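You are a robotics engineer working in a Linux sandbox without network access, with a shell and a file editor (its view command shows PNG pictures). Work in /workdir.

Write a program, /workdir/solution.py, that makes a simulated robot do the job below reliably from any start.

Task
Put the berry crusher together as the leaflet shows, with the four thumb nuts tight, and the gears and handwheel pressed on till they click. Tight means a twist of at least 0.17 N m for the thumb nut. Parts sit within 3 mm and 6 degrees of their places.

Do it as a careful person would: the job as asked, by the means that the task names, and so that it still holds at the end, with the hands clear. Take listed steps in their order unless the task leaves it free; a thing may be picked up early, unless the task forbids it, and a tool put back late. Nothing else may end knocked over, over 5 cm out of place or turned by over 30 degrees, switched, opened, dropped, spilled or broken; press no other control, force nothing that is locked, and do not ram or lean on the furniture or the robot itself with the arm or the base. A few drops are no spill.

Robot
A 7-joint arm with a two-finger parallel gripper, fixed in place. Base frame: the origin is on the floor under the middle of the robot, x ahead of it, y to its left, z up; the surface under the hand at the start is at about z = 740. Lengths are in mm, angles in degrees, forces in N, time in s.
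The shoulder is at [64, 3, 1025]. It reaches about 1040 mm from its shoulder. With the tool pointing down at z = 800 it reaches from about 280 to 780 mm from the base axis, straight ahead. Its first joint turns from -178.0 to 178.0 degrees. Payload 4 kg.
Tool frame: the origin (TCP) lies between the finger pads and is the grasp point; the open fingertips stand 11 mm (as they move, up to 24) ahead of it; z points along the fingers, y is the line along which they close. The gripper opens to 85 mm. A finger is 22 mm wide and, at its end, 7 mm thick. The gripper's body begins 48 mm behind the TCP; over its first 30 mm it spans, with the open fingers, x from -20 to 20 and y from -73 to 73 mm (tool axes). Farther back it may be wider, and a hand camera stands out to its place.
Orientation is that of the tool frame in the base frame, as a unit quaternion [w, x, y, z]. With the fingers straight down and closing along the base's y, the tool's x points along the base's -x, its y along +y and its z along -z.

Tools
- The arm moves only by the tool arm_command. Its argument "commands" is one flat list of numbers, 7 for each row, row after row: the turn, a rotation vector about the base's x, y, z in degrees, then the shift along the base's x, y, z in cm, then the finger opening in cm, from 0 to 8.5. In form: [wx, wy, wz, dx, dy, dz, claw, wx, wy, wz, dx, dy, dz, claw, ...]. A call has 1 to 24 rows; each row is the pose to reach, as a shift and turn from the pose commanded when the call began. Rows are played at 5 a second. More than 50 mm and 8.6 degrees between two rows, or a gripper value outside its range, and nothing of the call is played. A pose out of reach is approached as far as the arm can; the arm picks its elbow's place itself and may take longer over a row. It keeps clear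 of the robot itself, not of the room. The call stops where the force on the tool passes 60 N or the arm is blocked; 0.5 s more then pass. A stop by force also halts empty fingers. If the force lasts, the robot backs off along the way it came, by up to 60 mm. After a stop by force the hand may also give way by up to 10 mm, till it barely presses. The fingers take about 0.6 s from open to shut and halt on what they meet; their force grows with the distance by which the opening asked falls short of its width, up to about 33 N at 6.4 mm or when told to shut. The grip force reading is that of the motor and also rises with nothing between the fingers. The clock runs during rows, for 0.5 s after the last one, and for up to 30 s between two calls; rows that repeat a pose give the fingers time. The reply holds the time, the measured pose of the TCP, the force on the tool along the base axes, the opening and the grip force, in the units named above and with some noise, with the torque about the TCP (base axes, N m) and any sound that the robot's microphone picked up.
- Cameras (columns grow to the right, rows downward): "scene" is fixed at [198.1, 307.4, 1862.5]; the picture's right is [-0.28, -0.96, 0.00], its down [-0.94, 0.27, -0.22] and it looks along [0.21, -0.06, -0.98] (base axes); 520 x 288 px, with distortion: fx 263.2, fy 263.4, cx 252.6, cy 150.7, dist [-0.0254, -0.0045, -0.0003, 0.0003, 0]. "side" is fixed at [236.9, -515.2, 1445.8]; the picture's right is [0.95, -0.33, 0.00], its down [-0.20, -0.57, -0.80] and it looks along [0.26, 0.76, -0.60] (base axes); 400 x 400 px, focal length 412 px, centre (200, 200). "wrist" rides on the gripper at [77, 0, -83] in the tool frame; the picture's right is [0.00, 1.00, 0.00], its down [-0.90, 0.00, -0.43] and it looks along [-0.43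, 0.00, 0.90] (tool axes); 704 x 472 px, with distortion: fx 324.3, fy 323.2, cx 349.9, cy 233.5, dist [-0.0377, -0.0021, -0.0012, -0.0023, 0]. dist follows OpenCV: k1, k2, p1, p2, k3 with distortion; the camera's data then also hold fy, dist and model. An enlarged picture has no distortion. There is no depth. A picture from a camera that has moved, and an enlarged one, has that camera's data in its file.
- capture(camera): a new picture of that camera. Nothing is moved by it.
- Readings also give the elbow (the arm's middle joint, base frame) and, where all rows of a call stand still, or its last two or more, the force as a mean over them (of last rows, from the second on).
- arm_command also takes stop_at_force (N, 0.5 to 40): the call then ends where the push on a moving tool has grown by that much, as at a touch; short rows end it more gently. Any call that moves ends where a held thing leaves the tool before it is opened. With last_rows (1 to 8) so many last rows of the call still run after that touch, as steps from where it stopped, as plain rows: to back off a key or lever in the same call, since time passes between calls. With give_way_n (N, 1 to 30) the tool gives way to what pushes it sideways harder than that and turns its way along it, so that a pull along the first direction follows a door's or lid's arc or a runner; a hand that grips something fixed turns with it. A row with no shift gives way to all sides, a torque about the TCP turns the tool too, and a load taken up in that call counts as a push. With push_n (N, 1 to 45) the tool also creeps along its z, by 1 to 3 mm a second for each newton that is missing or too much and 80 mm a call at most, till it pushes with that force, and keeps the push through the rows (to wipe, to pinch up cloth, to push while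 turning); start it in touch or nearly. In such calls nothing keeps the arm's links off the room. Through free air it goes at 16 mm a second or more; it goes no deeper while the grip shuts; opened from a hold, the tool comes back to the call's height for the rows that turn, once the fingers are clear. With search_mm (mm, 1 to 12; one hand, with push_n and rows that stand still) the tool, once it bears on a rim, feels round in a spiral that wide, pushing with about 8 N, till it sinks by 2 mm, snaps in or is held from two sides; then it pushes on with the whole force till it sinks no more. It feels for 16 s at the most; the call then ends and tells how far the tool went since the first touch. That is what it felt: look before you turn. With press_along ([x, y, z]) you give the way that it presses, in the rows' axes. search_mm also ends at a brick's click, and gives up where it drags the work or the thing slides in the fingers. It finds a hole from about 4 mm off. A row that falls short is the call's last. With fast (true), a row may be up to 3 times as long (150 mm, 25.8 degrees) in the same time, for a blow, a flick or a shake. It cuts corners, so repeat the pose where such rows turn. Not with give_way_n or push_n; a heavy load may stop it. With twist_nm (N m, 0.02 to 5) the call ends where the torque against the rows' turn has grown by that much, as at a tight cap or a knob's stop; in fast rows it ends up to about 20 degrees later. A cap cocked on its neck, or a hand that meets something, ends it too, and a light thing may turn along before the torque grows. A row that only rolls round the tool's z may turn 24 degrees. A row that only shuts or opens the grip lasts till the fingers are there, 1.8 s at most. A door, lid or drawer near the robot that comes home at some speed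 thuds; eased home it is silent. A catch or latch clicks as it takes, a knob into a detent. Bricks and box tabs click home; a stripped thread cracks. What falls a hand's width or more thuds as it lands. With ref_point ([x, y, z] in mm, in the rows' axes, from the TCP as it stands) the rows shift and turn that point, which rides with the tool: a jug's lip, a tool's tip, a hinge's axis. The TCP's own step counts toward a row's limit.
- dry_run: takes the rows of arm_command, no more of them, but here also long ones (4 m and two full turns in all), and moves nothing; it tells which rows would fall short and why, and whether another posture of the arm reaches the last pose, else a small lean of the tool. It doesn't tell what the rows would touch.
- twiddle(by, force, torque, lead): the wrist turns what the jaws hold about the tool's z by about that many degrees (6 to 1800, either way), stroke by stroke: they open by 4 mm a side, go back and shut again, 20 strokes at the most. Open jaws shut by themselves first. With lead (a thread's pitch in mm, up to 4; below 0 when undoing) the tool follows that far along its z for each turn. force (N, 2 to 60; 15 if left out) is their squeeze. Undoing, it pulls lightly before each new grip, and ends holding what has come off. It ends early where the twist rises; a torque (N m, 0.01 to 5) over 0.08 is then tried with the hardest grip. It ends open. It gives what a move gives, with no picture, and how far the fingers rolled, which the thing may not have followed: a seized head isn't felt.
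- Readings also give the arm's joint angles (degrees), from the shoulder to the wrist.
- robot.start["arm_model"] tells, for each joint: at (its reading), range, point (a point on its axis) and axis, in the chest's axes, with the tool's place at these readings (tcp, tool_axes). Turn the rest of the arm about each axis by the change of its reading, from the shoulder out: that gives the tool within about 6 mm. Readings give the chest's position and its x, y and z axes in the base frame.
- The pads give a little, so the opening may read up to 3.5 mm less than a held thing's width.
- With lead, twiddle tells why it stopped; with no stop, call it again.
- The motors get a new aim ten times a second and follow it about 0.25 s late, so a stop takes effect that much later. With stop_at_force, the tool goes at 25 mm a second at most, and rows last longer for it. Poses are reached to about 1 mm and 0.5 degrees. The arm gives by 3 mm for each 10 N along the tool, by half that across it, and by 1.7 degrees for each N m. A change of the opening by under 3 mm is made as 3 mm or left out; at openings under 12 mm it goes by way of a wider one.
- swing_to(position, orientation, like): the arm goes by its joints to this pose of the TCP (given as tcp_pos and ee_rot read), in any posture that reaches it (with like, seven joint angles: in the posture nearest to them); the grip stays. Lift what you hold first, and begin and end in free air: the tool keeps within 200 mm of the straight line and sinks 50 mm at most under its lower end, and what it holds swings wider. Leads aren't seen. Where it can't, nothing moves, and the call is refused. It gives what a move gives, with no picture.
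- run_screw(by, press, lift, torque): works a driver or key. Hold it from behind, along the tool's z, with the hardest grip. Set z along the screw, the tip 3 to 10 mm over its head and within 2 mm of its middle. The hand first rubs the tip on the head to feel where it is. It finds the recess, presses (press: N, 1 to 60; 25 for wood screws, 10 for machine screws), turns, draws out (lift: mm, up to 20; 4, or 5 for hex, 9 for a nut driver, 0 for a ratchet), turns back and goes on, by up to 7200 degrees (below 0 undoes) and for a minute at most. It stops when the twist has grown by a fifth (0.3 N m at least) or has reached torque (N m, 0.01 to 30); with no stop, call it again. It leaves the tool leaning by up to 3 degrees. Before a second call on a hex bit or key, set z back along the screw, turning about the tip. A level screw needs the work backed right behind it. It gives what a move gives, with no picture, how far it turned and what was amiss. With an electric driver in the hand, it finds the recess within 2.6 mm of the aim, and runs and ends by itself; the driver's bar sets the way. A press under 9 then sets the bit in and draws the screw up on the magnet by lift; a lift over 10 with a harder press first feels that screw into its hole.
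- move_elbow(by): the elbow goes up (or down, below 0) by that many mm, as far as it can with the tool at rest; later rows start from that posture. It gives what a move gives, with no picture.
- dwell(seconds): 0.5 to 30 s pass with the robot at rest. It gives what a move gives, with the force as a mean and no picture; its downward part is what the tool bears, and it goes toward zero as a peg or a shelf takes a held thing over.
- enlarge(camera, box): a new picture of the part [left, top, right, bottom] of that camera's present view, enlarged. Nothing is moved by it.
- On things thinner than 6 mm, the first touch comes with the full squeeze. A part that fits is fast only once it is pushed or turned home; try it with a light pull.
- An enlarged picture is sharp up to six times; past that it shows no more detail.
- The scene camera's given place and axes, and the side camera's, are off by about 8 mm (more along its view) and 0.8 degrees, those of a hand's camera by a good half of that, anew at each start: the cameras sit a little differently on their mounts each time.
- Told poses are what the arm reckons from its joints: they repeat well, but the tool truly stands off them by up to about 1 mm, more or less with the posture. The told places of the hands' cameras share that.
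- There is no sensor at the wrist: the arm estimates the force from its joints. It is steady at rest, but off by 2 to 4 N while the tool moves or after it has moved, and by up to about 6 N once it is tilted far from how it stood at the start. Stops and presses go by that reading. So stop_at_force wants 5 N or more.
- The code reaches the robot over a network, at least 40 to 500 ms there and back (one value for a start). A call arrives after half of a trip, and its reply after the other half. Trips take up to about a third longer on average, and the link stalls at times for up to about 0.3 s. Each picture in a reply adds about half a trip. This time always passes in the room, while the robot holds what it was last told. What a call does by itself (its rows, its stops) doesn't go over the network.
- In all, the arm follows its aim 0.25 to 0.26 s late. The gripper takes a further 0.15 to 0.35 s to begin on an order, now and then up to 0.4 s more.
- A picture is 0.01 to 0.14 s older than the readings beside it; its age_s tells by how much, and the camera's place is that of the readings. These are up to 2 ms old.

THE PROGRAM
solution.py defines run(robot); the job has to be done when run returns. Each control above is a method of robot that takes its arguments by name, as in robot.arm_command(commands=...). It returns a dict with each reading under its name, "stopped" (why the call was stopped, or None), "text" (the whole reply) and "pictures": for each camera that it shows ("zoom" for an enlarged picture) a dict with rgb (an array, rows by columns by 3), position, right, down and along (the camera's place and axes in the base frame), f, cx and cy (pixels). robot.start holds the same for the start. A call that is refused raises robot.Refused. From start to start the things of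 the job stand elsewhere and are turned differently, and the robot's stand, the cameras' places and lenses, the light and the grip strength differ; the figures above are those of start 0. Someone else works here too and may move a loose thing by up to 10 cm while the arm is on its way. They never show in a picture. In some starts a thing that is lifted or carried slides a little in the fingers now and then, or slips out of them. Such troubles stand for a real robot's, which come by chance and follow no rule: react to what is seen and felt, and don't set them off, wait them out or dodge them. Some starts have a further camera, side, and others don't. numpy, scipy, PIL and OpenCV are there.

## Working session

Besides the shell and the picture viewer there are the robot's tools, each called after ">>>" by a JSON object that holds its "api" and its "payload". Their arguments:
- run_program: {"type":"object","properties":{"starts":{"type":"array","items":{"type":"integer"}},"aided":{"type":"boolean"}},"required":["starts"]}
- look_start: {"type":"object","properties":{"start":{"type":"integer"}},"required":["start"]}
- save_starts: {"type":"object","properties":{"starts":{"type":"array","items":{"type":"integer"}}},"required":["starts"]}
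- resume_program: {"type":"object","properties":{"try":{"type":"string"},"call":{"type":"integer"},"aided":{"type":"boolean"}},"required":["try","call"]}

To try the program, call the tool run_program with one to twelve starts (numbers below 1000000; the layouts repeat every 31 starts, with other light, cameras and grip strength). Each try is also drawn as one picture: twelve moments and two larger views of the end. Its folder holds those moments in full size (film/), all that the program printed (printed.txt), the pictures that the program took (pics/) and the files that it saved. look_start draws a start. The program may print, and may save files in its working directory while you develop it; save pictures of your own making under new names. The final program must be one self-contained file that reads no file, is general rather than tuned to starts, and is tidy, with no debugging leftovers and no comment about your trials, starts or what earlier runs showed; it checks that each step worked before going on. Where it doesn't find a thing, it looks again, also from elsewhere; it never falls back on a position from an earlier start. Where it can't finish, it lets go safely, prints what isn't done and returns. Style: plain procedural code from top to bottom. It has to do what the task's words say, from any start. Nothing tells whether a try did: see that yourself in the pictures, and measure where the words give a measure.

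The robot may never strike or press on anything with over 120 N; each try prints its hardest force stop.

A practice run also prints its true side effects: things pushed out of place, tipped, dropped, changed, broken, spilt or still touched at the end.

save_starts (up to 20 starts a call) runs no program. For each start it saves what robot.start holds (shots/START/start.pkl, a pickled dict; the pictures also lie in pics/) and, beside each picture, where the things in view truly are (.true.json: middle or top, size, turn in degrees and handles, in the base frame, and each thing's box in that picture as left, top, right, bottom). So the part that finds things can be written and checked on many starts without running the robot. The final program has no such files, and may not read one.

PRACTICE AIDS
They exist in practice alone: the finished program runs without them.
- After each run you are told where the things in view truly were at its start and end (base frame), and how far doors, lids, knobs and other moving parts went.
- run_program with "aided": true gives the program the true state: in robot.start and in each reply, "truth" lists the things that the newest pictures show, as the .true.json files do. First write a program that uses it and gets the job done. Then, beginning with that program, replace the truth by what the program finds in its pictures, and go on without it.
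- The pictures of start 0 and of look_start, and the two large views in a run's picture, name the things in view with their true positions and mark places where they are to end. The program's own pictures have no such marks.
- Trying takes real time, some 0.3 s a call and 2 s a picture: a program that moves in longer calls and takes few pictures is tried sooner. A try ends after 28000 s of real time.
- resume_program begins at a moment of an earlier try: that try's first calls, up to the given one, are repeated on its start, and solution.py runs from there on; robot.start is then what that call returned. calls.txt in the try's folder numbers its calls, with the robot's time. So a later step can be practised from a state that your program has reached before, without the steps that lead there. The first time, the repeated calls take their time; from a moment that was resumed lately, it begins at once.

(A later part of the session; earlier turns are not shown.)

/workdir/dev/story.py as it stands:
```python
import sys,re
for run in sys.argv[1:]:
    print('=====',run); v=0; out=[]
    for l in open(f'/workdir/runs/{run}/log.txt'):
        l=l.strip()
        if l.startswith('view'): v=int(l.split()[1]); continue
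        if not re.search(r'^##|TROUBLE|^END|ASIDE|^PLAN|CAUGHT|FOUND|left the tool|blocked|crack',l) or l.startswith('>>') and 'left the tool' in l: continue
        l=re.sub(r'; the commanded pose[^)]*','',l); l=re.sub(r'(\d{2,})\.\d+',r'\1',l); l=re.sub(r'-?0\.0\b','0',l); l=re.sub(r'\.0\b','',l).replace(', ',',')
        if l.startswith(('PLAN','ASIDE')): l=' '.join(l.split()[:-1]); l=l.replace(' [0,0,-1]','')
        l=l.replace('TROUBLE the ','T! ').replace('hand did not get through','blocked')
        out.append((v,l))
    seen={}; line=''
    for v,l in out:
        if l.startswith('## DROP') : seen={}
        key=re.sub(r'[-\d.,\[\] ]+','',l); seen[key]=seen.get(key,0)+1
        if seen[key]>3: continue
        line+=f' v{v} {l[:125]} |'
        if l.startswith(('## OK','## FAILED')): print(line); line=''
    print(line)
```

>>> {"api": "run_program", "payload": {"starts": [0,8,32,43,36,34,37,40,42,33]}}

```text
start 0: the program ran to its end; ended at 1854 s after 712 calls; force stops 0; side effects: none; picture: runs/022_start0/film.png
truly, at the start (base frame, mm): juice pan middle [533.0, 604.0, 760.0], turned -42.0 degrees; bronze bearing middle [369.0, 552.0, 753.0], turned 73.0 degrees; bronze bearing middle [358.0, 471.0, 753.0], turned -113.0 degrees; bronze bearing middle [302.0, 331.0, 753.0], turned 164.0 degrees; bronze bearing middle [246.0, 504.0, 753.0], turned 152.0 degrees; splash guard middle [114.0, 387.0, 764.0], turned -16.0 degrees; clamp bar middle [410.0, 116.0, 751.0], turned 47.0 degrees; splash guard middle [127.0, 431.0, 764.0], turned -16.0 degrees; clamp bar middle [438.0, 180.0, 751.0], turned -125.0 degrees; red roller middle [580.0, 13.0, 759.0], turned 34.0 degrees; blue roller middle [614.0, 126.0, 759.0], turned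 40.0 degrees; hopper middle [335.0, 693.0, 784.0], turned -117.0 degrees; thumb nut middle [467.0, 21.0, 750.0], turned 47.0 degrees; thumb nut middle [288.0, 214.0, 750.0], turned 48.0 degrees; thumb nut middle [694.0, -99.0, 750.0], turned -7.0 degrees; thumb nut middle [558.0, -82.0, 750.0], turned -92.0 degrees
truly, at the end (base frame, mm): juice pan middle [488.0, 318.0, 765.0], turned 135.0 degrees; bronze bearing middle [521.0, 255.0, 823.0], turned -45.0 degrees; bronze bearing middle [424.0, 351.0, 823.0], turned 135.0 degrees; bronze bearing middle [551.0, 285.0, 823.0], turned 135.0 degrees; bronze bearing middle [454.0, 382.0, 823.0], turned 135.0 degrees; splash guard middle [454.0, 285.0, 816.0], turned 135.0 degrees; clamp bar middle [440.0, 367.0, 848.0], turned -45.0 degrees; splash guard middle [521.0, 351.0, 816.0], turned 135.0 degrees; clamp bar middle [536.0, 270.0, 848.0], turned 135.0 degrees; red roller middle [486.0, 289.0, 829.0], turned 45.0 degrees; blue roller middle [510.0, 327.0, 829.0], turned -135.0 degrees; hopper middle [487.0, 320.0, 897.0], turned 135.0 degrees; thumb nut middle [577.0, 311.0, 868.0], turned 60.0 degrees; thumb nut middle [495.0, 229.0, 868.0], turned 108.0 degrees; thumb nut middle [481.0, 407.0, 868.0], turned 6.0 degrees; thumb nut middle [399.0, 325.0, 868.0], turned -83.0 degrees
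The berry crusher is put together.

start 8: the program ran to its end; ended at 1910 s after 603 calls; force stops 1, the hardest at 65 N; side effects: none; picture: runs/022_start8/film.png
truly, at the start (base frame, mm): juice pan middle [632.0, 509.0, 760.0], turned -51.0 degrees; bronze bearing middle [272.0, 209.0, 753.0], turned 102.0 degrees; bronze bearing middle [196.0, 321.0, 753.0], turned 11.0 degrees; bronze bearing middle [298.0, 393.0, 753.0], turned -151.0 degrees; bronze bearing middle [434.0, 99.0, 753.0], turned 46.0 degrees; splash guard middle [155.0, 436.0, 764.0], turned -24.0 degrees; clamp bar middle [345.0, 214.0, 751.0], turned 49.0 degrees; splash guard middle [174.0, 478.0, 764.0], turned -24.0 degrees; clamp bar middle [389.0, 257.0, 751.0], turned 41.0 degrees; red roller middle [538.0, 97.0, 759.0], turned 37.0 degrees; blue roller middle [613.0, 131.0, 759.0], turned 47.0 degrees; hopper middle [260.0, 600.0, 784.0], turned -100.0 degrees; thumb nut middle [491.0, 29.0, 750.0], turned -56.0 degrees; thumb nut middle [637.0, -133.0, 750.0], turned 57.0 degrees; thumb nut middle [688.0, 134.0, 750.0], turned 123.0 degrees; thumb nut middle [534.0, -10.0, 750.0], turned -30.0 degrees
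truly, at the end (base frame, mm): juice pan middle [488.0, 318.0, 765.0], turned 135.0 degrees; bronze bearing middle [521.0, 255.0, 823.0], turned 135.0 degrees; bronze bearing middle [551.0, 285.0, 823.0], turned -45.0 degrees; bronze bearing middle [454.0, 382.0, 823.0], turned 135.0 degrees; bronze bearing middle [424.0, 351.0, 823.0], turned -45.0 degrees; splash guard middle [455.0, 284.0, 816.0], turned 135.0 degrees; clamp bar middle [440.0, 367.0, 848.0], turned -45.0 degrees; splash guard middle [521.0, 352.0, 816.0], turned 135.0 degrees; clamp bar middle [536.0, 270.0, 848.0], turned -45.0 degrees; red roller middle [487.0, 290.0, 830.0], turned 45.0 degrees; blue roller middle [509.0, 326.0, 829.0], turned -135.0 degrees; hopper middle [489.0, 318.0, 897.0], turned 135.0 degrees; thumb nut middle [577.0, 311.0, 868.0], turned -41.0 degrees; thumb nut middle [399.0, 325.0, 868.0], turned 48.0 degrees; thumb nut middle [481.0, 407.0, 868.0], turned 140.0 degrees; thumb nut middle [495.0, 229.0, 868.0], turned -11.0 degrees
The berry crusher is put together.

start 32: the program ran to its end; ended at 1991 s after 728 calls; force stops 0; side effects: none; picture: runs/022_start32/film.png
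truly, at the start (base frame, mm): juice pan middle [442.0, 538.0, 760.0], turned -60.0 degrees; bronze bearing middle [459.0, 62.0, 753.0], turned -21.0 degrees; bronze bearing middle [304.0, 463.0, 753.0], turned -118.0 degrees; bronze bearing middle [175.0, 547.0, 753.0], turned 47.0 degrees; bronze bearing middle [271.0, 352.0, 753.0], turned 164.0 degrees; splash guard middle [140.0, 428.0, 764.0], turned -50.0 degrees; clamp bar middle [335.0, 212.0, 751.0], turned 33.0 degrees; splash guard middle [175.0, 457.0, 764.0], turned -50.0 degrees; clamp bar middle [426.0, 211.0, 751.0], turned 54.0 degrees; red roller middle [578.0, 64.0, 759.0], turned 51.0 degrees; blue roller middle [630.0, 106.0, 759.0], turned 46.0 degrees; hopper middle [273.0, 629.0, 784.0], turned 55.0 degrees; thumb nut middle [208.0, 309.0, 750.0], turned -62.0 degrees; thumb nut middle [431.0, 116.0, 750.0], turned -31.0 degrees; thumb nut middle [698.0, 249.0, 750.0], turned 107.0 degrees; thumb nut middle [860.0, 78.0, 750.0], turned -67.0 degrees
truly, at the end (base frame, mm): juice pan middle [488.0, 318.0, 765.0], turned 135.0 degrees; bronze bearing middle [455.0, 382.0, 823.0], turned -45.0 degrees; bronze bearing middle [551.0, 285.0, 823.0], turned 135.0 degrees; bronze bearing middle [521.0, 255.0, 823.0], turned -45.0 degrees; bronze bearing middle [424.0, 352.0, 823.0], turned 135.0 degrees; splash guard middle [454.0, 286.0, 816.0], turned 135.0 degrees; clamp bar middle [440.0, 367.0, 848.0], turned -46.0 degrees; splash guard middle [521.0, 352.0, 816.0], turned 135.0 degrees; clamp bar middle [536.0, 270.0, 848.0], turned 135.0 degrees; red roller middle [487.0, 289.0, 829.0], turned 45.0 degrees; blue roller middle [510.0, 326.0, 829.0], turned -135.0 degrees; hopper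 middle [489.0, 318.0, 897.0], turned -45.0 degrees; thumb nut middle [577.0, 311.0, 868.0], turned -24.0 degrees; thumb nut middle [481.0, 407.0, 868.0], turned -17.0 degrees; thumb nut middle [399.0, 325.0, 868.0], turned 118.0 degrees; thumb nut middle [495.0, 229.0, 868.0], turned -51.0 degrees
The berry crusher is put together.

start 43: the program ran to its end; ended at 3145 s after 1130 calls; force stops 0; side effects: none; picture: runs/022_start43/film.png
truly, at the start (base frame, mm): juice pan middle [299.0, 462.0, 760.0], turned -60.0 degrees; bronze bearing middle [550.0, 587.0, 753.0], turned -119.0 degrees; bronze bearing middle [54.0, 410.0, 753.0], turned -4.0 degrees; bronze bearing middle [289.0, 238.0, 753.0], turned 30.0 degrees; bronze bearing middle [330.0, 199.0, 753.0], turned 24.0 degrees; splash guard middle [100.0, 504.0, 764.0], turned -42.0 degrees; clamp bar middle [178.0, 299.0, 751.0], turned -113.0 degrees; splash guard middle [130.0, 538.0, 764.0], turned -42.0 degrees; clamp bar middle [507.0, 504.0, 751.0], turned 65.0 degrees; red roller middle [502.0, 63.0, 759.0], turned 59.0 degrees; blue roller middle [557.0, 151.0, 759.0], turned 59.0 degrees; hopper middle [215.0, 672.0, 784.0], turned -166.0 degrees; thumb nut middle [585.0, -113.0, 750.0], turned 10.0 degrees; thumb nut middle [579.0, -49.0, 750.0], turned -39.0 degrees; thumb nut middle [363.0, 264.0, 750.0], turned -164.0 degrees; thumb nut middle [669.0, 26.0, 750.0], turned -103.0 degrees
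truly, at the end (base frame, mm): juice pan middle [454.0, 353.0, 765.0], turned -45.0 degrees; bronze bearing middle [485.0, 290.0, 823.0], turned 135.0 degrees; bronze bearing middle [420.0, 417.0, 823.0], turned -45.0 degrees; bronze bearing middle [516.0, 321.0, 823.0], turned 135.0 degrees; bronze bearing middle [389.0, 386.0, 823.0], turned 135.0 degrees; splash guard middle [486.0, 386.0, 816.0], turned 135.0 degrees; clamp bar middle [405.0, 402.0, 848.0], turned 135.0 degrees; splash guard middle [420.0, 320.0, 816.0], turned 135.0 degrees; clamp bar middle [501.0, 306.0, 848.0], turned 135.0 degrees; red roller middle [451.0, 324.0, 830.0], turned 45.0 degrees; blue roller middle [474.0, 362.0, 829.0], turned -135.0 degrees; hopper middle [215.0, 672.0, 784.0], turned -166.0 degrees; thumb nut middle [460.0, 264.0, 868.0], turned 21.0 degrees; thumb nut middle [445.0, 443.0, 868.0], turned -26.0 degrees; thumb nut middle [542.0, 346.0, 868.0], turned 78.0 degrees; thumb nut middle [363.0, 361.0, 868.0], turned -91.0 degrees
Stopped: the wheel is not in the fingers. Not fitted: wheel, hopper

start 36: the program ran to its end; ended at 1714 s after 604 calls; force stops 0; side effects: none; picture: runs/022_start36/film.png
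truly, at the start (base frame, mm): juice pan middle [322.0, 496.0, 760.0], turned -55.0 degrees; bronze bearing middle [441.0, 182.0, 753.0], turned -159.0 degrees; bronze bearing middle [225.0, 365.0, 753.0], turned 29.0 degrees; bronze bearing middle [248.0, 302.0, 753.0], turned 8.0 degrees; bronze bearing middle [449.0, 576.0, 753.0], turned -137.0 degrees; splash guard middle [155.0, 431.0, 764.0], turned -37.0 degrees; clamp bar middle [299.0, 197.0, 751.0], turned 52.0 degrees; splash guard middle [183.0, 468.0, 764.0], turned -37.0 degrees; clamp bar middle [366.0, 281.0, 751.0], turned 43.0 degrees; red roller middle [580.0, 64.0, 759.0], turned 48.0 degrees; blue roller middle [603.0, 137.0, 759.0], turned 47.0 degrees; hopper middle [194.0, 667.0, 784.0], turned 12.0 degrees; thumb nut middle [608.0, 313.0, 750.0], turned 3.0 degrees; thumb nut middle [501.0, 58.0, 750.0], turned 94.0 degrees; thumb nut middle [554.0, 268.0, 750.0], turned -60.0 degrees; thumb nut middle [450.0, 36.0, 750.0], turned -15.0 degrees
truly, at the end (base frame, mm): juice pan middle [453.0, 353.0, 765.0], turned 135.0 degrees; bronze bearing middle [516.0, 320.0, 823.0], turned 135.0 degrees; bronze bearing middle [389.0, 386.0, 823.0], turned -45.0 degrees; bronze bearing middle [419.0, 417.0, 823.0], turned -45.0 degrees; bronze bearing middle [485.0, 291.0, 823.0], turned 135.0 degrees; splash guard middle [420.0, 320.0, 816.0], turned 135.0 degrees; clamp bar middle [404.0, 402.0, 848.0], turned -45.0 degrees; splash guard middle [487.0, 387.0, 816.0], turned 135.0 degrees; clamp bar middle [500.0, 305.0, 848.0], turned -45.0 degrees; red roller middle [451.0, 324.0, 829.0], turned 45.0 degrees; blue roller middle [474.0, 362.0, 829.0], turned -135.0 degrees; hopper middle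 [451.0, 355.0, 897.0], turned -45.0 degrees; thumb nut middle [542.0, 347.0, 868.0], turned 3.0 degrees; thumb nut middle [363.0, 361.0, 868.0], turned 105.0 degrees; thumb nut middle [460.0, 265.0, 868.0], turned -46.0 degrees; thumb nut middle [445.0, 443.0, 868.0], turned 0.0 degrees
The berry crusher is put together.

start 34: the program ran to its end; ended at 1649 s after 582 calls; force stops 0; side effects: none; picture: runs/022_start34/film.png
truly, at the start (base frame, mm): juice pan middle [403.0, 633.0, 760.0], turned 54.0 degrees; bronze bearing middle [378.0, 269.0, 753.0], turned -109.0 degrees; bronze bearing middle [380.0, 509.0, 753.0], turned 4.0 degrees; bronze bearing middle [259.0, 381.0, 753.0], turned 40.0 degrees; bronze bearing middle [362.0, 148.0, 753.0], turned 35.0 degrees; splash guard middle [86.0, 453.0, 764.0], turned -58.0 degrees; clamp bar middle [270.0, 244.0, 751.0], turned 47.0 degrees; splash guard middle [125.0, 477.0, 764.0], turned -58.0 degrees; clamp bar middle [527.0, 485.0, 751.0], turned -145.0 degrees; red roller middle [545.0, 45.0, 759.0], turned 50.0 degrees; blue roller middle [587.0, 127.0, 759.0], turned 38.0 degrees; hopper middle [160.0, 668.0, 784.0], turned 107.0 degrees; thumb nut middle [705.0, 189.0, 750.0], turned 39.0 degrees; thumb nut middle [621.0, 322.0, 750.0], turned 2.0 degrees; thumb nut middle [396.0, 192.0, 750.0], turned -32.0 degrees; thumb nut middle [475.0, 27.0, 750.0], turned -101.0 degrees
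truly, at the end (base frame, mm): juice pan middle [452.0, 354.0, 765.0], turned -45.0 degrees; bronze bearing middle [485.0, 291.0, 823.0], turned 135.0 degrees; bronze bearing middle [420.0, 417.0, 823.0], turned -45.0 degrees; bronze bearing middle [389.0, 387.0, 823.0], turned -45.0 degrees; bronze bearing middle [516.0, 321.0, 823.0], turned 135.0 degrees; splash guard middle [419.0, 321.0, 816.0], turned -45.0 degrees; clamp bar middle [501.0, 306.0, 848.0], turned 135.0 degrees; splash guard middle [486.0, 387.0, 816.0], turned 135.0 degrees; clamp bar middle [405.0, 402.0, 848.0], turned 136.0 degrees; red roller middle [452.0, 324.0, 829.0], turned 45.0 degrees; blue roller middle [475.0, 362.0, 829.0], turned -135.0 degrees; hopper middle [453.0, 353.0, 897.0], turned -45.0 degrees; thumb nut middle [460.0, 265.0, 868.0], turned 52.0 degrees; thumb nut middle [445.0, 443.0, 868.0], turned 17.0 degrees; thumb nut middle [542.0, 347.0, 868.0], turned -16.0 degrees; thumb nut middle [363.0, 361.0, 868.0], turned -92.0 degrees
The berry crusher is put together.

start 37: the program crashed; ended at 1691 s after 582 calls; force stops 0; side effects: crusher hopper is still touched; picture: runs/022_start37/film.png
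truly, at the start (base frame, mm): juice pan middle [746.0, 259.0, 760.0], turned -11.0 degrees; bronze bearing middle [688.0, 405.0, 753.0], turned 11.0 degrees; bronze bearing middle [439.0, 192.0, 753.0], turned 119.0 degrees; bronze bearing middle [600.0, 447.0, 753.0], turned -138.0 degrees; bronze bearing middle [596.0, 370.0, 753.0], turned -72.0 degrees; splash guard middle [366.0, 561.0, 764.0], turned -62.0 degrees; clamp bar middle [436.0, 425.0, 751.0], turned -77.0 degrees; splash guard middle [407.0, 582.0, 764.0], turned -62.0 degrees; clamp bar middle [363.0, 33.0, 751.0], turned 164.0 degrees; red roller middle [445.0, -64.0, 759.0], turned -4.0 degrees; blue roller middle [526.0, -32.0, 759.0], turned 0.0 degrees; hopper middle [694.0, 654.0, 784.0], turned -56.0 degrees; thumb nut middle [628.0, -205.0, 750.0], turned -117.0 degrees; thumb nut middle [369.0, 284.0, 750.0], turned 151.0 degrees; thumb nut middle [479.0, 108.0, 750.0], turned -31.0 degrees; thumb nut middle [423.0, 288.0, 750.0], turned -24.0 degrees
truly, at the end (base frame, mm): juice pan middle [571.0, 229.0, 765.0], turned 90.0 degrees; bronze bearing middle [592.0, 162.0, 823.0], turned -90.0 degrees; bronze bearing middle [592.0, 298.0, 823.0], turned 90.0 degrees; bronze bearing middle [549.0, 298.0, 823.0], turned 90.0 degrees; bronze bearing middle [549.0, 162.0, 823.0], turned -90.0 degrees; splash guard middle [523.0, 230.0, 816.0], turned 90.0 degrees; clamp bar middle [570.0, 298.0, 848.0], turned 91.0 degrees; splash guard middle [617.0, 231.0, 816.0], turned 90.0 degrees; clamp bar middle [570.0, 161.0, 848.0], turned -89.0 degrees; red roller middle [549.0, 210.0, 829.0], turned 0.0 degrees; blue roller middle [592.0, 220.0, 829.0], turned 180.0 degrees; hopper middle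 [694.0, 653.0, 858.0], turned -56.0 degrees; thumb nut middle [628.0, 298.0, 868.0], turned -145.0 degrees; thumb nut middle [512.0, 298.0, 868.0], turned 116.0 degrees; thumb nut middle [512.0, 162.0, 868.0], turned -154.0 degrees; thumb nut middle [628.0, 162.0, 868.0], turned -103.0 degrees
Traceback (most recent call last):
  File "solution.py", line 1934, in run
    fit_part(steps[0])
    ~~~~~~~~^^^^^^^^^^
  File "solution.py", line 1991, in fit_part
    def fit_part(step): _fit_part(step); checkpoint(f's{sum(t.seated for t in S.things)-1}')
                        ~~~~~~~~~^^^^^^
  File "solution.py", line 1909, in fit_part
    persist(lambda: try_step(step), step)
    ~~~~~~~^^^^^^^^^^^^^^^^^^^^^^^^^^^^^^
  File "solution.py", line 1897, in persist
    recover(step)
    ~~~~~~~^^^^^^
  File "solution.py", line 1881, in recover
    put_away()
    ~~~~~~~~^^
  File "solution.py", line 1668, in put_away
    places += [(thing.home, 12)] * (thing.home[2, 3] < S.bench + thing.kind.rest + 3)
              ~~~~~~~~~~~~~~~~~~~^~~~~~~~~~~~~~~~~~~~~~~~~~~~~~~~~~~~~~~~~~~~~~~~~~~~
TypeError: can't multiply sequence by non-int of type 'numpy.bool'

start 40: the program ran to its end; ended at 1868 s after 740 calls; force stops 0; side effects: none; picture: runs/022_start40/film.png
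truly, at the start (base frame, mm): juice pan middle [617.0, 529.0, 760.0], turned -52.0 degrees; bronze bearing middle [278.0, 434.0, 753.0], turned -144.0 degrees; bronze bearing middle [344.0, 156.0, 753.0], turned 126.0 degrees; bronze bearing middle [351.0, 387.0, 753.0], turned 24.0 degrees; bronze bearing middle [379.0, 235.0, 753.0], turned 86.0 degrees; splash guard middle [156.0, 515.0, 764.0], turned -80.0 degrees; clamp bar middle [252.0, 312.0, 751.0], turned -113.0 degrees; splash guard middle [201.0, 523.0, 764.0], turned -80.0 degrees; clamp bar middle [443.0, 22.0, 751.0], turned 50.0 degrees; red roller middle [576.0, 64.0, 759.0], turned 53.0 degrees; blue roller middle [605.0, 143.0, 759.0], turned 51.0 degrees; hopper middle [271.0, 683.0, 784.0], turned -126.0 degrees; thumb nut middle [440.0, 167.0, 750.0], turned -53.0 degrees; thumb nut middle [607.0, -118.0, 750.0], turned -125.0 degrees; thumb nut middle [597.0, -37.0, 750.0], turned 135.0 degrees; thumb nut middle [539.0, 0.0, 750.0], turned 86.0 degrees
truly, at the end (base frame, mm): juice pan middle [488.0, 318.0, 765.0], turned 135.0 degrees; bronze bearing middle [424.0, 351.0, 823.0], turned 135.0 degrees; bronze bearing middle [520.0, 255.0, 823.0], turned 135.0 degrees; bronze bearing middle [551.0, 285.0, 823.0], turned -45.0 degrees; bronze bearing middle [455.0, 382.0, 823.0], turned -45.0 degrees; splash guard middle [454.0, 286.0, 816.0], turned -45.0 degrees; clamp bar middle [536.0, 270.0, 848.0], turned 135.0 degrees; splash guard middle [522.0, 351.0, 816.0], turned 135.0 degrees; clamp bar middle [441.0, 367.0, 848.0], turned 135.0 degrees; red roller middle [487.0, 289.0, 830.0], turned 45.0 degrees; blue roller middle [511.0, 327.0, 829.0], turned -135.0 degrees; hopper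 middle [488.0, 318.0, 897.0], turned 135.0 degrees; thumb nut middle [577.0, 311.0, 868.0], turned -39.0 degrees; thumb nut middle [481.0, 407.0, 868.0], turned -112.0 degrees; thumb nut middle [399.0, 325.0, 868.0], turned 148.0 degrees; thumb nut middle [495.0, 229.0, 868.0], turned 97.0 degrees
The berry crusher is put together.

start 42: the program crashed; ended at 1027 s after 412 calls; force stops 0; side effects: none; picture: runs/022_start42/film.png
truly, at the start (base frame, mm): juice pan middle [444.0, 595.0, 760.0], turned -36.0 degrees; bronze bearing middle [361.0, 231.0, 753.0], turned 115.0 degrees; bronze bearing middle [208.0, 526.0, 753.0], turned -89.0 degrees; bronze bearing middle [240.0, 449.0, 753.0], turned -27.0 degrees; bronze bearing middle [510.0, 515.0, 753.0], turned -161.0 degrees; splash guard middle [84.0, 459.0, 764.0], turned -40.0 degrees; clamp bar middle [208.0, 292.0, 751.0], turned 43.0 degrees; splash guard middle [114.0, 494.0, 764.0], turned -40.0 degrees; clamp bar middle [287.0, 342.0, 751.0], turned -133.0 degrees; red roller middle [490.0, 84.0, 759.0], turned 50.0 degrees; blue roller middle [591.0, 97.0, 759.0], turned 43.0 degrees; hopper middle [260.0, 743.0, 784.0], turned 165.0 degrees; thumb nut middle [603.0, 255.0, 750.0], turned 126.0 degrees; thumb nut middle [638.0, 343.0, 750.0], turned 160.0 degrees; thumb nut middle [347.0, 143.0, 750.0], turned -117.0 degrees; thumb nut middle [486.0, 3.0, 750.0], turned -91.0 degrees
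truly, at the end (base frame, mm): juice pan middle [452.0, 354.0, 765.0], turned 135.0 degrees; bronze bearing middle [485.0, 290.0, 823.0], turned 135.0 degrees; bronze bearing middle [516.0, 321.0, 823.0], turned 136.0 degrees; bronze bearing middle [419.0, 417.0, 823.0], turned -44.0 degrees; bronze bearing middle [389.0, 387.0, 823.0], turned 135.0 degrees; splash guard middle [419.0, 320.0, 816.0], turned 135.0 degrees; clamp bar middle [501.0, 306.0, 848.0], turned 135.0 degrees; splash guard middle [486.0, 386.0, 816.0], turned 135.0 degrees; clamp bar middle [404.0, 402.0, 848.0], turned 136.0 degrees; red roller middle [452.0, 324.0, 830.0], turned 45.0 degrees; blue roller middle [475.0, 361.0, 830.0], turned -135.0 degrees; hopper middle [260.0, 743.0, 784.0], turned 165.0 degrees; thumb nut middle [445.0, 443.0, 869.0], turned -148.0 degrees; thumb nut middle [638.0, 343.0, 750.0], turned 160.0 degrees; thumb nut middle [347.0, 143.0, 750.0], turned -117.0 degrees; thumb nut middle [486.0, 3.0, 750.0], turned -91.0 degrees
Traceback (most recent call last):
  File "solution.py", line 1934, in run
    fit_part(steps[0])
    ~~~~~~~~^^^^^^^^^^
  File "solution.py", line 1991, in fit_part
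    def fit_part(step): _fit_part(step); checkpoint(f's{sum(t.seated for t in S.things)-1}')
                        ~~~~~~~~~^^^^^^
  File "solution.py", line 1909, in fit_part
    persist(lambda: try_step(step), step)
    ~~~~~~~^^^^^^^^^^^^^^^^^^^^^^^^^^^^^^
  File "solution.py", line 1897, in persist
    recover(step)
    ~~~~~~~^^^^^^
  File "solution.py", line 1881, in recover
    put_away()
    ~~~~~~~~^^
  File "solution.py", line 1668, in put_away
    places += [(thing.home, 12)] * (thing.home[2, 3] < S.bench + thing.kind.rest + 3)
              ~~~~~~~~~~~~~~~~~~~^~~~~~~~~~~~~~~~~~~~~~~~~~~~~~~~~~~~~~~~~~~~~~~~~~~~
TypeError: can't multiply sequence by non-int of type 'numpy.bool'

start 33: the program ran to its end; ended at 2032 s after 688 calls; force stops 0; side effects: none; picture: runs/022_start33/film.png
truly, at the start (base frame, mm): juice pan middle [401.0, 425.0, 760.0], turned -34.0 degrees; bronze bearing middle [304.0, 296.0, 753.0], turned -154.0 degrees; bronze bearing middle [134.0, 345.0, 753.0], turned -101.0 degrees; bronze bearing middle [382.0, 99.0, 753.0], turned 117.0 degrees; bronze bearing middle [619.0, 532.0, 753.0], turned -164.0 degrees; splash guard middle [206.0, 400.0, 764.0], turned -7.0 degrees; clamp bar middle [392.0, 152.0, 751.0], turned 45.0 degrees; splash guard middle [212.0, 446.0, 764.0], turned -7.0 degrees; clamp bar middle [622.0, 396.0, 751.0], turned 17.0 degrees; red roller middle [584.0, 37.0, 759.0], turned 34.0 degrees; blue roller middle [665.0, 82.0, 759.0], turned 45.0 degrees; hopper middle [242.0, 660.0, 784.0], turned -133.0 degrees; thumb nut middle [396.0, 246.0, 750.0], turned -31.0 degrees; thumb nut middle [633.0, 204.0, 750.0], turned -107.0 degrees; thumb nut middle [543.0, -70.0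, 750.0], turned -115.0 degrees; thumb nut middle [708.0, -45.0, 750.0], turned 166.0 degrees
truly, at the end (base frame, mm): juice pan middle [523.0, 283.0, 765.0], turned 135.0 degrees; bronze bearing middle [460.0, 316.0, 823.0], turned 135.0 degrees; bronze bearing middle [490.0, 347.0, 823.0], turned 135.0 degrees; bronze bearing middle [586.0, 250.0, 823.0], turned 134.0 degrees; bronze bearing middle [556.0, 220.0, 823.0], turned -45.0 degrees; splash guard middle [556.0, 316.0, 816.0], turned 135.0 degrees; clamp bar middle [475.0, 331.0, 848.0], turned 135.0 degrees; splash guard middle [490.0, 249.0, 816.0], turned 135.0 degrees; clamp bar middle [572.0, 235.0, 848.0], turned -45.0 degrees; red roller middle [522.0, 254.0, 829.0], turned 45.0 degrees; blue roller middle [545.0, 291.0, 829.0], turned -135.0 degrees; hopper middle [524.0, 282.0, 897.0], turned 135.0 degrees; thumb nut middle [612.0, 276.0, 868.0], turned -117.0 degrees; thumb nut middle [530.0, 194.0, 868.0], turned -92.0 degrees; thumb nut middle [434.0, 290.0, 868.0], turned -108.0 degrees; thumb nut middle [516.0, 372.0, 868.0], turned -178.0 degrees
The berry crusher is put together.
```

```bash
cd /workdir && python3 dev/story.py 022_start{0,8,32,43,36,34,37,40,42,33} | sed -E 's/v[0-9]+ PLAN [a-z ]+ -?[0-9]+ [0-9.]+ [0-9.]+ \|//g; s/  +/ /g' | cut -c1-1500; grep -c UNWIND runs/022_*/log.txt | tr '\n' ' '; grep -h END runs/022_*/log.txt
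```

```text
===== 022_start0
 v72 CAUGHT [-0.52,0.46,30] 0.67 up 0.13 | v90 T! blocked (stopped in row 12: the held thing left the tool) 0 [-244,-63,83] | v93 FOUND guard [-272,-88,20] [0,0,1] 0.88 | v97 T! blocked (stopped in row 4: the held thing left the tool) 0 [-270,-88,88] | v100 FOUND guard [-280,-101,2.9] [0,-1,0] 0.71 | v100 ASIDE guard 35 56 1 [1,0,0] | v115 T! guard is not on its seat 12 [40,47,162] | v118 FOUND guard [-0.05,46,76] [0,0,1] 0.98 | v181 T! nut is not on its seat 29 [68,-58,190] | v184 FOUND nut [67,-57,128] [0.02,0.01,1] 0.95 | v221 CAUGHT [-0.18,-0.28,3.84] 0.44 up -0.02 | v225 CAUGHT [0.19,-0.15,3.58] 0.57 up 0.03 | v230 END None rss 313 |
===== 022_start8
 v54 CAUGHT [0.35,0.55,25] 0.58 up 0.6 | v186 T! blocked (stopped in row 8: the force on the tool passed its limit at 65 N (the readings are from after the stop)) 27 [124, | v186 >> 575 arm_command stopped in row 6: the arm was blocked (hand on something outside) | v186 T! blocked (stopped in row 6: the arm was blocked (hand on something outside)) 24 [121,8.39,144] | v195 END None rss 313 |
===== 022_start32
 v29 T! bearing is not where it was 36 [160,-201,96] | v32 FOUND bearing [259,-196,13] [0,0,1] 0.85 | v36 T! blocked (stopped in row 5: the held thing left the tool) 0 [224,-147,91] | v39 FOUND bearing [164,-200,10] [-1,0,0] 0.76 | v39 ASIDE bearing 45 52 0 | v72 ASIDE bearing 0 52 0 | v150 T! nut is not on its seat 30 [-69,57,194] | v153 FOUND nut [-68,57,128] [-0.01,0.01,1] 0.91 | v161 CAUGHT [0.51,1.06,6.5] 4.67 up -0.15 | v175 T! nut is not on its seat 30 [67,57,190] | v178 FOUND nut [67,57,128] [0,0.03,1] 0.9 | v178 ASIDE nut -20 41 0.8 | v193 T! nut is not on its seat 30 [67,-56,190] | v196 FOUND nut [68,-58,128] [0,0.02,1] 0.94 | v213 CAUGHT [8.9,0.33,0.63] 0.09 up -0.59 | v235 CAUGHT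 [1.83,1.2,5.61] 1.53 up 0.04 | v244 END None rss 312 |
===== 022_start43
 v21 T! pan is not where it was 23 [-203,-98,76] | v24 FOUND pan [-221,52,21] [0,0,1] 0.8 | v46 T! blocked (stopped in row 7: the held thing left the tool) 0 [6.57,-141,73] | v49 FOUND bearing [83,-193,10] [-1,0,0] 0.84 | v49 ASIDE bearing 35 52 1 | v74 ASIDE bearing -16 52 0.64 | v84 T! blocked (stopped in row 4: the held thing left the tool) 0 [-159,-21,110] | v87 FOUND bearing [-192,-25,13] [0,0,1] 0.92 | v190 T! blocked (stopped in row 11: the held thing left the tool) 0 [184,19,111] | v193 FOUND blue gear [165,16,10] [0,0,1] 0.85 | v218 FOUND wheel [307,8.75,26] [0,0,1] 0.84 | v238 FOUND wheel [136,136,44] [0.2,-0.44,0.87] 0.69 | v238 ASIDE wheel 0 39 0 | v242 T! wheel is not in the fingers 0 [134,135,52] | v280 FOUND wheel [143,137,44] [0.16,-0.46,0.87] 0.68 | v280 ASIDE wheel 0 39 0 | v284 T! wheel is not in the fingers 0 [140,138,51] | v287 ASIDE wheel 0 39 0 | v291 T! wheel is not in the fingers 0 [148,137,50] | v382 T! fingers met something on their way to the wheel 39 [180,138,53] | v395 T! wheel is not where it was 39 [191,155,53] | v402 END wheel rss 313 |
===== 022_start36
 v86 T! blocked (stopped in row 4: the held thing left the tool) 0 [-271,-109,93] | v89 FOUND guard [-271,-109,23] [0,0,1] 0.88 | v152 ASIDE nut 8 41 0.32 | v204 END None rss 312 |
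===== 022_start34
 v154 T! nut is not on its seat 30 [67,-56,193] | v157 FOUND nut [67,-58,128] [0.02,0.02,1] 0.95 | v193 END None rss 313 |
===== 022_start37
 v82 T! red roller is not on its seat 44 [5.09,-69,123] | v85 FOUND red roller [20,-21,89] [0.01,0,1] 0.64 | v148 T! nut is not on its seat 30 [68,57,194] | v151 FOUND nut [68,57,128] [-0.01,0,1] 0.9 | v193 T! blocked (out of reach) 3.2 [-359,157,126] |
===== 022_start40
 v95 T! blocked (stopped in row 11: the held thing left the tool) 0 [-202,-36,81] | v98 FOUND guard [-225,-44,2.9] [0,-1,0] 0.76 | v98 ASIDE guard 35 56 2.25 [1,0,0] | v116 T! bar is not where it was 36 [176,-239,26] | v119 FOUND bar [272,-228,11] [0,0,1] 0.87 | v164 T! nut is not on its seat 30 [67,58,192] | v167 FOUND nut [67,58,128] [0.02,0.01,1] 0.91 | v180 T! blocked (stopped in row 16: the held thing left the tool) 0 [166,37,106] | v183 FOUND blue gear [150,46,10] [0,0,1] 0.82 | v218 CAUGHT [0.72,-1.21,3.38] 0.92 up 0.15 | v224 CAUGHT [0.28,-1.54,3.4] 0.67 up 0.01 | v228 CAUGHT [-0.18,-0.23,3.71] 0.35 up 0.01 | v245 END None rss 313 |
===== 022_start42
 v30 T! bearing is not where it was 36 [-216,-82,58] | v33 FOUND bearing [-154,-54,13] [0,0,1] 0.87 | v131 T! nut does not get tight 0 [-66,58,162] | v134 FOUND nut [-68,57,128] [0,0.01,1] 0.91 | v138 T! blocked (out of reach) 24 [-67,57,145] |
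===== 022_start33
 v100 CAUGHT [19,0.16,12] 20 up 13 | v110 T! blocked (stopped in row 4: the held thing left the tool) 0 [0.6,-185,67] | v113 FOUND bar [0.42,-158,9.8] [-1,0,0] 0.74 | v113 ASIDE bar 45 38 2 [0,-1,0] | v164 T! nut is not on its seat 30 [67,57,195] | v167 FOUND nut [67,58,128] [-0.02,0,1] 0.93 | v167 ASIDE nut 8 41 0.32 | v195 T! blocked (stopped in row 16: the held thing left the tool) 0 [117,-112,164] | v198 FOUND red gear [90,-142,10] [0,0,1] 0.82 | v225 END None rss 313 |
runs/022_start0/log.txt:1 runs/022_start32/log.txt:1 runs/022_start33/log.txt:1 runs/022_start34/log.txt:2 runs/022_start36/log.txt:3 runs/022_start37/log.txt:2 runs/022_start40/log.txt:2 runs/022_start42/log.txt:1 runs/022_start43/log.txt:7 runs/022_start8/log.txt:1 END None rss 313
END None rss 312
END None rss 313
END None rss 313
END None rss 312
END None rss 313
END wheel rss 313
END None rss 313
```

```bash
cd /workdir && ctx(){ awk -v a="view $2 " -v b="view $3 " 'index($0,a){p=1} p{print} index($0,b){exit}' runs/022_start$1/log.txt | cut -c1-${4:-230} | sed -E 's/; the commanded pose[^)/]*//'; }; echo ---8; ctx 8 183 188 330; echo ---37; ctx 37 189 194 330; echo ---42; ctx 42 130 139 420
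```

```text
---8
   view 183 call 554
  grip [-0.0, 0.2, 0.1] [-0.1, -0.3, -0.1] 0.91
  frame [-0.97, 0.36, 0.32] -0.02 0.77
   view 184 call 563
  grip [-0.2, 0.1, -0.1] [-0.2, -0.3, -0.2] 0.94
  frame [-0.88, 0.3, 0.34] -0.02 0.74
  lined [23.92, 0.31, 0.29] [0.16, -0.03, -0.29]
   view 185 call 565
  grip [-0.1, 0.1, 0.1] [-0.2, -0.3, -0.3] 0.93
  LOWERED [1.15, 0.48, 0.14] 0.14 up -0.89
   >> 566 arm_command heard: snap
  pressed [18.3, 2.41, 0.1] True
   view 186 call 570
  frame [-1.21, 0.52, 0.11] -0.06 0.84
  SEAT wheel [0.49, 0.53, 0.58] [-0.24, 0.58, 0.17] 0.8
== checkpoint s18 call 570 t 1839.1 j [-16.0, 84.0, -25.0, 38.0, -34.0, 106.0, -8.0]
PLAN hopper 0 23 0.0 [-0.0, -0.0, -1.0] [[-0.0, -0.0, -1.0], [0.0, 64.7, 205.74]]
   >> 572 arm_command stopped in row 8: the force on the tool passed its limit at 65 N (the readings are from after the stop)
TROUBLE the hand did not get through (stopped in row 8: the force on the tool passed its limit at 65 N (the readings are from after the stop)) 27.3 [124.98, 1.41, 134.24]
   >> 574 arm_command stopped in row 3: the held thing left the tool
PLAN hopper 0 23 0.0 [-0.0, -0.0, -1.0] [[-0.0, -0.0, -1.0], [0.0, 64.7, 205.74]]
   >> 575 arm_command stopped in row 6: the arm was blocked (hand on something outside)
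TROUBLE the hand did not get through (stopped in row 6: the arm was blocked (hand on something outside)) 24.1 [121.48, 8.39, 144.54]
   >> 577 arm_command out of reach, approached as far as the arm can: row 3 (row 3: joint 6 at its end (1 is at the shoulder); short by 5.0 mm and 1.0 degrees)
PLAN hopper 0 23 0.0 [-0.0, -0.0, -1.0] [[-0.0, -0.0, -1.0], [0.0, 64.7, 205.74]]
   view 187 call 580
  refit [-0.66, -1.49, 0.03] 0.04 z 0.03 met 0.86
   view 188 call 582
---37
   view 189 call 568
  frame [-1.27, 0.25, 0.18] 0.11 0.68
  SEAT wheel [0.15, -0.13, -0.02] [0.16, -0.23, -1.11] 0.72
== checkpoint s18 call 568 t 1661.4 j [-47.0, 85.0, -34.0, 72.0, -38.0, 85.0, 35.0]
PLAN hopper -35 23 1.4 [-0.0, -0.0, -1.0] [[0.0, 0.57, -0.82], [71.7, -8.93, 207.76]]
   view 190 call 572
  refit [-0.06, -1.18, 0.34] 0.16 z 0.34 met 0.66
   view 191 call 574
  refit [0.7, 0.38, -0.7] -0.06 z -0.36 met 0.78
   view 192 call 576
  refit [-0.06, 0.04, 0.17] 0.02 z -0.19 met 0.91
  closed 2.8 off [0.55, -0.96, -0.26]
   view 193 call 578
  grip [0.1, 0.3, 0.1] [-0.2, 0.1, -0.4] 1.0
   resync [0.55, -0.71, 5.34] [-1.1, 0.3, -3.5]
TROUBLE the hand did not get through (out of reach) 3.2 [-359.93, 157.13, 126.24]
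---42
   view 130 call 379
  grip [-0.2, 0.4, 0.0] [-0.1, 0.1, 0.0] 0.92
  frame [0.59, 0.37, -0.19] 0.05 0.67
  lined [-0.22, -0.04, 18.28] [-0.14, 0.01, 0.49]
   >> 380 arm_command stopped in row 7: the force on the tool changed by as much as was asked
   view 131 call 381
  grip [-0.0, 0.4, 0.1] [-0.0, 0.0, -0.0] 0.93
  LOWERED [0.03, -0.55, 5.6] 0.15 up -0.19
   >> 382 twiddle fingers rolled: 900.0 / strokes: 6
   >> 383 twiddle fingers rolled: 900.0 / strokes: 6
   >> 384 twiddle fingers rolled: 322.0 / strokes: 3 / stopped: the grip shut on nothing
   >> 385 twiddle fingers rolled: 0.0 / strokes: 0 / stopped: the jaws are shut, and hold nothing
   >> 386 twiddle fingers rolled: 0.0 / strokes: 0 / stopped: the jaws are shut, and hold nothing
   >> 387 twiddle fingers rolled: 0.0 / strokes: 0 / stopped: the jaws are shut, and hold nothing
   >> 388 twiddle fingers rolled: 0.0 / strokes: 0 / stopped: the jaws are shut, and hold nothing
   >> 389 twiddle fingers rolled: 0.0 / strokes: 0 / stopped: the jaws are shut, and hold nothing
   >> 390 twiddle fingers rolled: 0.0 / strokes: 0 / stopped: the jaws are shut, and hold nothing
   >> 391 twiddle fingers rolled: 0.0 / strokes: 0 / stopped: the jaws are shut, and hold nothing
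TROUBLE the nut does not get tight 0.0 [-66.97, 58.19, 162.28]
   view 132 call 396
   view 133 call 398
   view 134 call 400
   locate nut [-67.0, 59.0, 131.0] [(122, 0.91, [0.0, 0.0, 1.0]), (122, 0.91, [0.0, 0.0, 1.0]), (122, 0.91, [0.0, 0.0, 1.0]), (122, 0.91, [0.0, 0.0, 1.0])]
FOUND nut [-68.48, 57.89, 128.13] [0.0, 0.01, 1.0] 0.91
PLAN nut 0 41.1 0.0 [-0.0, -0.0, -1.0] [[0.0, -0.0, -1.0], [-68.0, 58.0, 146.14]]
   view 135 call 403
  refit [0.37, -0.36, -0.07] 0.0 z -0.07 met 0.86
   view 136 call 405
  refit [0.11, -0.13, -0.04] 0.0 z -0.11 met 0.83
   view 137 call 407
  refit [0.05, -0.09, 0.1] 0.0 z -0.01 met 0.95
  closed 24.0 off [0.41, 0.08, 0.02]
   view 138 call 409
  grip [-0.1, 0.1, 0.0] [0.0, -0.1, 0.0] 0.87
TROUBLE the hand did not get through (out of reach) 24.0 [-67.54, 57.34, 145.98]
   >> 412 arm_command stopped in row 7: the held thing left the tool
```

```bash
cd /workdir && ls runs/022_start42 | grep -v -E '^(v|s)[0-9]' | tr '\n' ' '; echo; sed -n '378,386p' runs/022_start42/calls.txt | cut -c1-260; sed -n '568,576p' runs/022_start8/calls.txt | cut -c1-260; grep -h twiddle runs/022_start{0,42,37,33}/log.txt | cut -c1-170 | sed -E 's/fingers rolled//; s/twiddle//' | head -40; grep -h "checkpoint s1[0-5]" runs/022_start42/log.txt; grep UNWIND runs/022_*/log.txt | cut -c1-150
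```

```text
calls.txt ck_s0.pkl ck_s1.pkl ck_s10.pkl ck_s11.pkl ck_s2.pkl ck_s3.pkl ck_s4.pkl ck_s5.pkl ck_s6.pkl ck_s7.pkl ck_s8.pkl ck_s9.pkl film film.png log.txt pics printed.txt solution.py 
378 766.0 s arm_command
379 766.5 s capture
380 769.5 s arm_command
381 770.0 s capture
382 833.9 s twiddle
383 906.5 s twiddle
384 949.8 s twiddle
385 952.2 s twiddle
386 954.7 s twiddle
568 1837.0 s arm_command
569 1839.1 s arm_command
570 1839.7 s capture
571 1843.7 s arm_command
572 1846.6 s arm_command
573 1849.8 s dwell
574 1851.4 s arm_command
575 1854.9 s arm_command
576 1857.9 s dwell
   >> 442  : 900.0 / strokes: 6
   >> 443  : 900.0 / strokes: 6
   >> 444  : 372.0 / strokes: 5 / stopped: the twist at the wrist rose to the torque asked for
   >> 445  : 1.0 / strokes: 2 / stopped: the twist at the wrist rose to the torque asked for
   >> 476  : 930.0 / strokes: 6
   >> 477  : 720.0 / strokes: 5
   >> 478  : 552.0 / strokes: 6 / stopped: the twist at the wrist rose to the torque asked for
   >> 479  : 1.0 / strokes: 2 / stopped: the twist at the wrist rose to the torque asked for
   >> 508  : 920.0 / strokes: 6
   >> 509  : 890.0 / strokes: 6
   >> 510  : 372.0 / strokes: 5 / stopped: the twist at the wrist rose to the torque asked for
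   >> 511  : 1.0 / strokes: 2 / stopped: the twist at the wrist rose to the torque asked for
   >> 538  : 940.0 / strokes: 6
   >> 539  : 900.0 / strokes: 6
   >> 540  : 322.0 / strokes: 4 / stopped: the twist at the wrist rose to the torque asked for
   >> 541  : 2.0 / strokes: 2 / stopped: the twist at the wrist rose to the torque asked for
   >> 382  : 900.0 / strokes: 6
   >> 383  : 900.0 / strokes: 6
   >> 384  : 322.0 / strokes: 3 / stopped: the grip shut on nothing
   >> 385  : 0.0 / strokes: 0 / stopped: the jaws are shut, and hold nothing
   >> 386  : 0.0 / strokes: 0 / stopped: the jaws are shut, and hold nothing
   >> 387  : 0.0 / strokes: 0 / stopped: the jaws are shut, and hold nothing
   >> 388  : 0.0 / strokes: 0 / stopped: the jaws are shut, and hold nothing
   >> 389  : 0.0 / strokes: 0 / stopped: the jaws are shut, and hold nothing
   >> 390  : 0.0 / strokes: 0 / stopped: the jaws are shut, and hold nothing
   >> 391  : 0.0 / strokes: 0 / stopped: the jaws are shut, and hold nothing
   >> 372  : 870.0 / strokes: 6
   >> 373  : 900.0 / strokes: 6
   >> 374  : 424.0 / strokes: 5 / stopped: the twist at the wrist rose to the torque asked for
   >> 375  : 2.0 / strokes: 2 / stopped: the twist at the wrist rose to the torque asked for
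   >> 400  : 880.0 / strokes: 6
   >> 401  : 900.0 / strokes: 6
   >> 402  : 398.0 / strokes: 5 / stopped: the twist at the wrist rose to the torque asked for
   >> 403  : 1.0 / strokes: 2 / stopped: the twist at the wrist rose to the torque asked for
   >> 428  : 890.0 / strokes: 6
   >> 429  : 900.0 / strokes: 6
   >> 430  : 373.0 / strokes: 5 / stopped: the twist at the wrist rose to the torque asked for
   >> 431  : 2.0 / strokes: 2 / stopped: the twist at the wrist rose to the torque asked for
   >> 471  : 910.0 / strokes: 6
   >> 472  : 720.0 / strokes: 5
== checkpoint s10 call 334 t 684.2 j [54.0, 36.0, 8.0, 80.0, -5.0, 64.0, 0.0]
== checkpoint s11 call 360 t 734.5 j [40.0, 37.0, 8.0, 78.0, -5.0, 65.0, 14.0]
runs/022_start0/log.txt:   UNWIND [76.7, 23.2, 62.0, 74.9, -22.8, 85.8, -130.7] 380.66
runs/022_start32/log.txt:   UNWIND [76.3, 23.1, 61.7, 75.0, -23.0, 85.7, -130.0] 380.24
runs/022_start33/log.txt:   UNWIND [70.6, 23.0, 61.7, 75.1, -23.0, 85.6, -130.3] 379.75
runs/022_start34/log.txt:   UNWIND [79.9, 25.7, 60.9, 71.2, -24.1, 90.6, -70.0] 379.8
runs/022_start34/log.txt:   UNWIND [-58.2, 22.4, -96.1, 114.1, -12.3, 23.9, -57.1] 380.14
runs/022_start36/log.txt:   UNWIND [82.1, 23.4, 62.9, 74.7, -23.3, 86.0, -130.3] 379.78
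runs/022_start36/log.txt:   UNWIND [72.2, 28.6, 55.8, 64.6, -23.6, 97.6, -68.5] 379.48
runs/022_start36/log.txt:   UNWIND [-24.0, 61.1, -61.4, 50.1, -16.9, 108.6, 114.2] 380.08
runs/022_start37/log.txt:   UNWIND [-26.9, 16.2, -65.7, 87.9, 21.0, 64.4, 132.7] 380.3
runs/022_start37/log.txt:   UNWIND [107.3, 61.5, 129.3, 118.3, 109.3, -56.6, 121.4] 380.24
runs/022_start40/log.txt:   UNWIND [76.1, 23.0, 61.4, 74.8, -22.6, 85.8, -130.7] 380.04
runs/022_start40/log.txt:   UNWIND [-45.6, 61.9, -64.9, 74.3, -28.3, 85.4, 0.6] 380.74
runs/022_start42/log.txt:   UNWIND [78.2, 21.3, 54.9, 74.8, -19.8, 84.7, -132.9] 380.38
runs/022_start43/log.txt:   UNWIND [78.6, 24.5, 57.6, 71.4, -22.3, 89.6, -71.2] 379.7
runs/022_start43/log.txt:   UNWIND [87.6, 32.7, -57.8, 62.0, 27.4, 98.0, 69.6] 379.5
runs/022_start43/log.txt:   UNWIND [71.8, 31.6, -56.2, 62.6, 26.3, 97.3, 70.3] 380.9
runs/022_start43/log.txt:   UNWIND [86.8, 32.9, -59.5, 62.5, 28.4, 98.1, 68.9] 379.9
runs/022_start43/log.txt:   UNWIND [16.7, 25.7, -56.3, 71.9, 31.7, 88.9, 76.1] 381.1
runs/022_start43/log.txt:   UNWIND [56.1, 32.0, -56.3, 62.2, 26.6, 97.8, 70.1] 380.0
runs/022_start43/log.txt:   UNWIND [-2.5, 28.6, -64.4, 72.5, 36.4, 90.4, 72.1] 377.4
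runs/022_start8/log.txt:   UNWIND [76.4, 22.7, 61.4, 75.3, -22.6, 85.3, -130.5] 380.04
```

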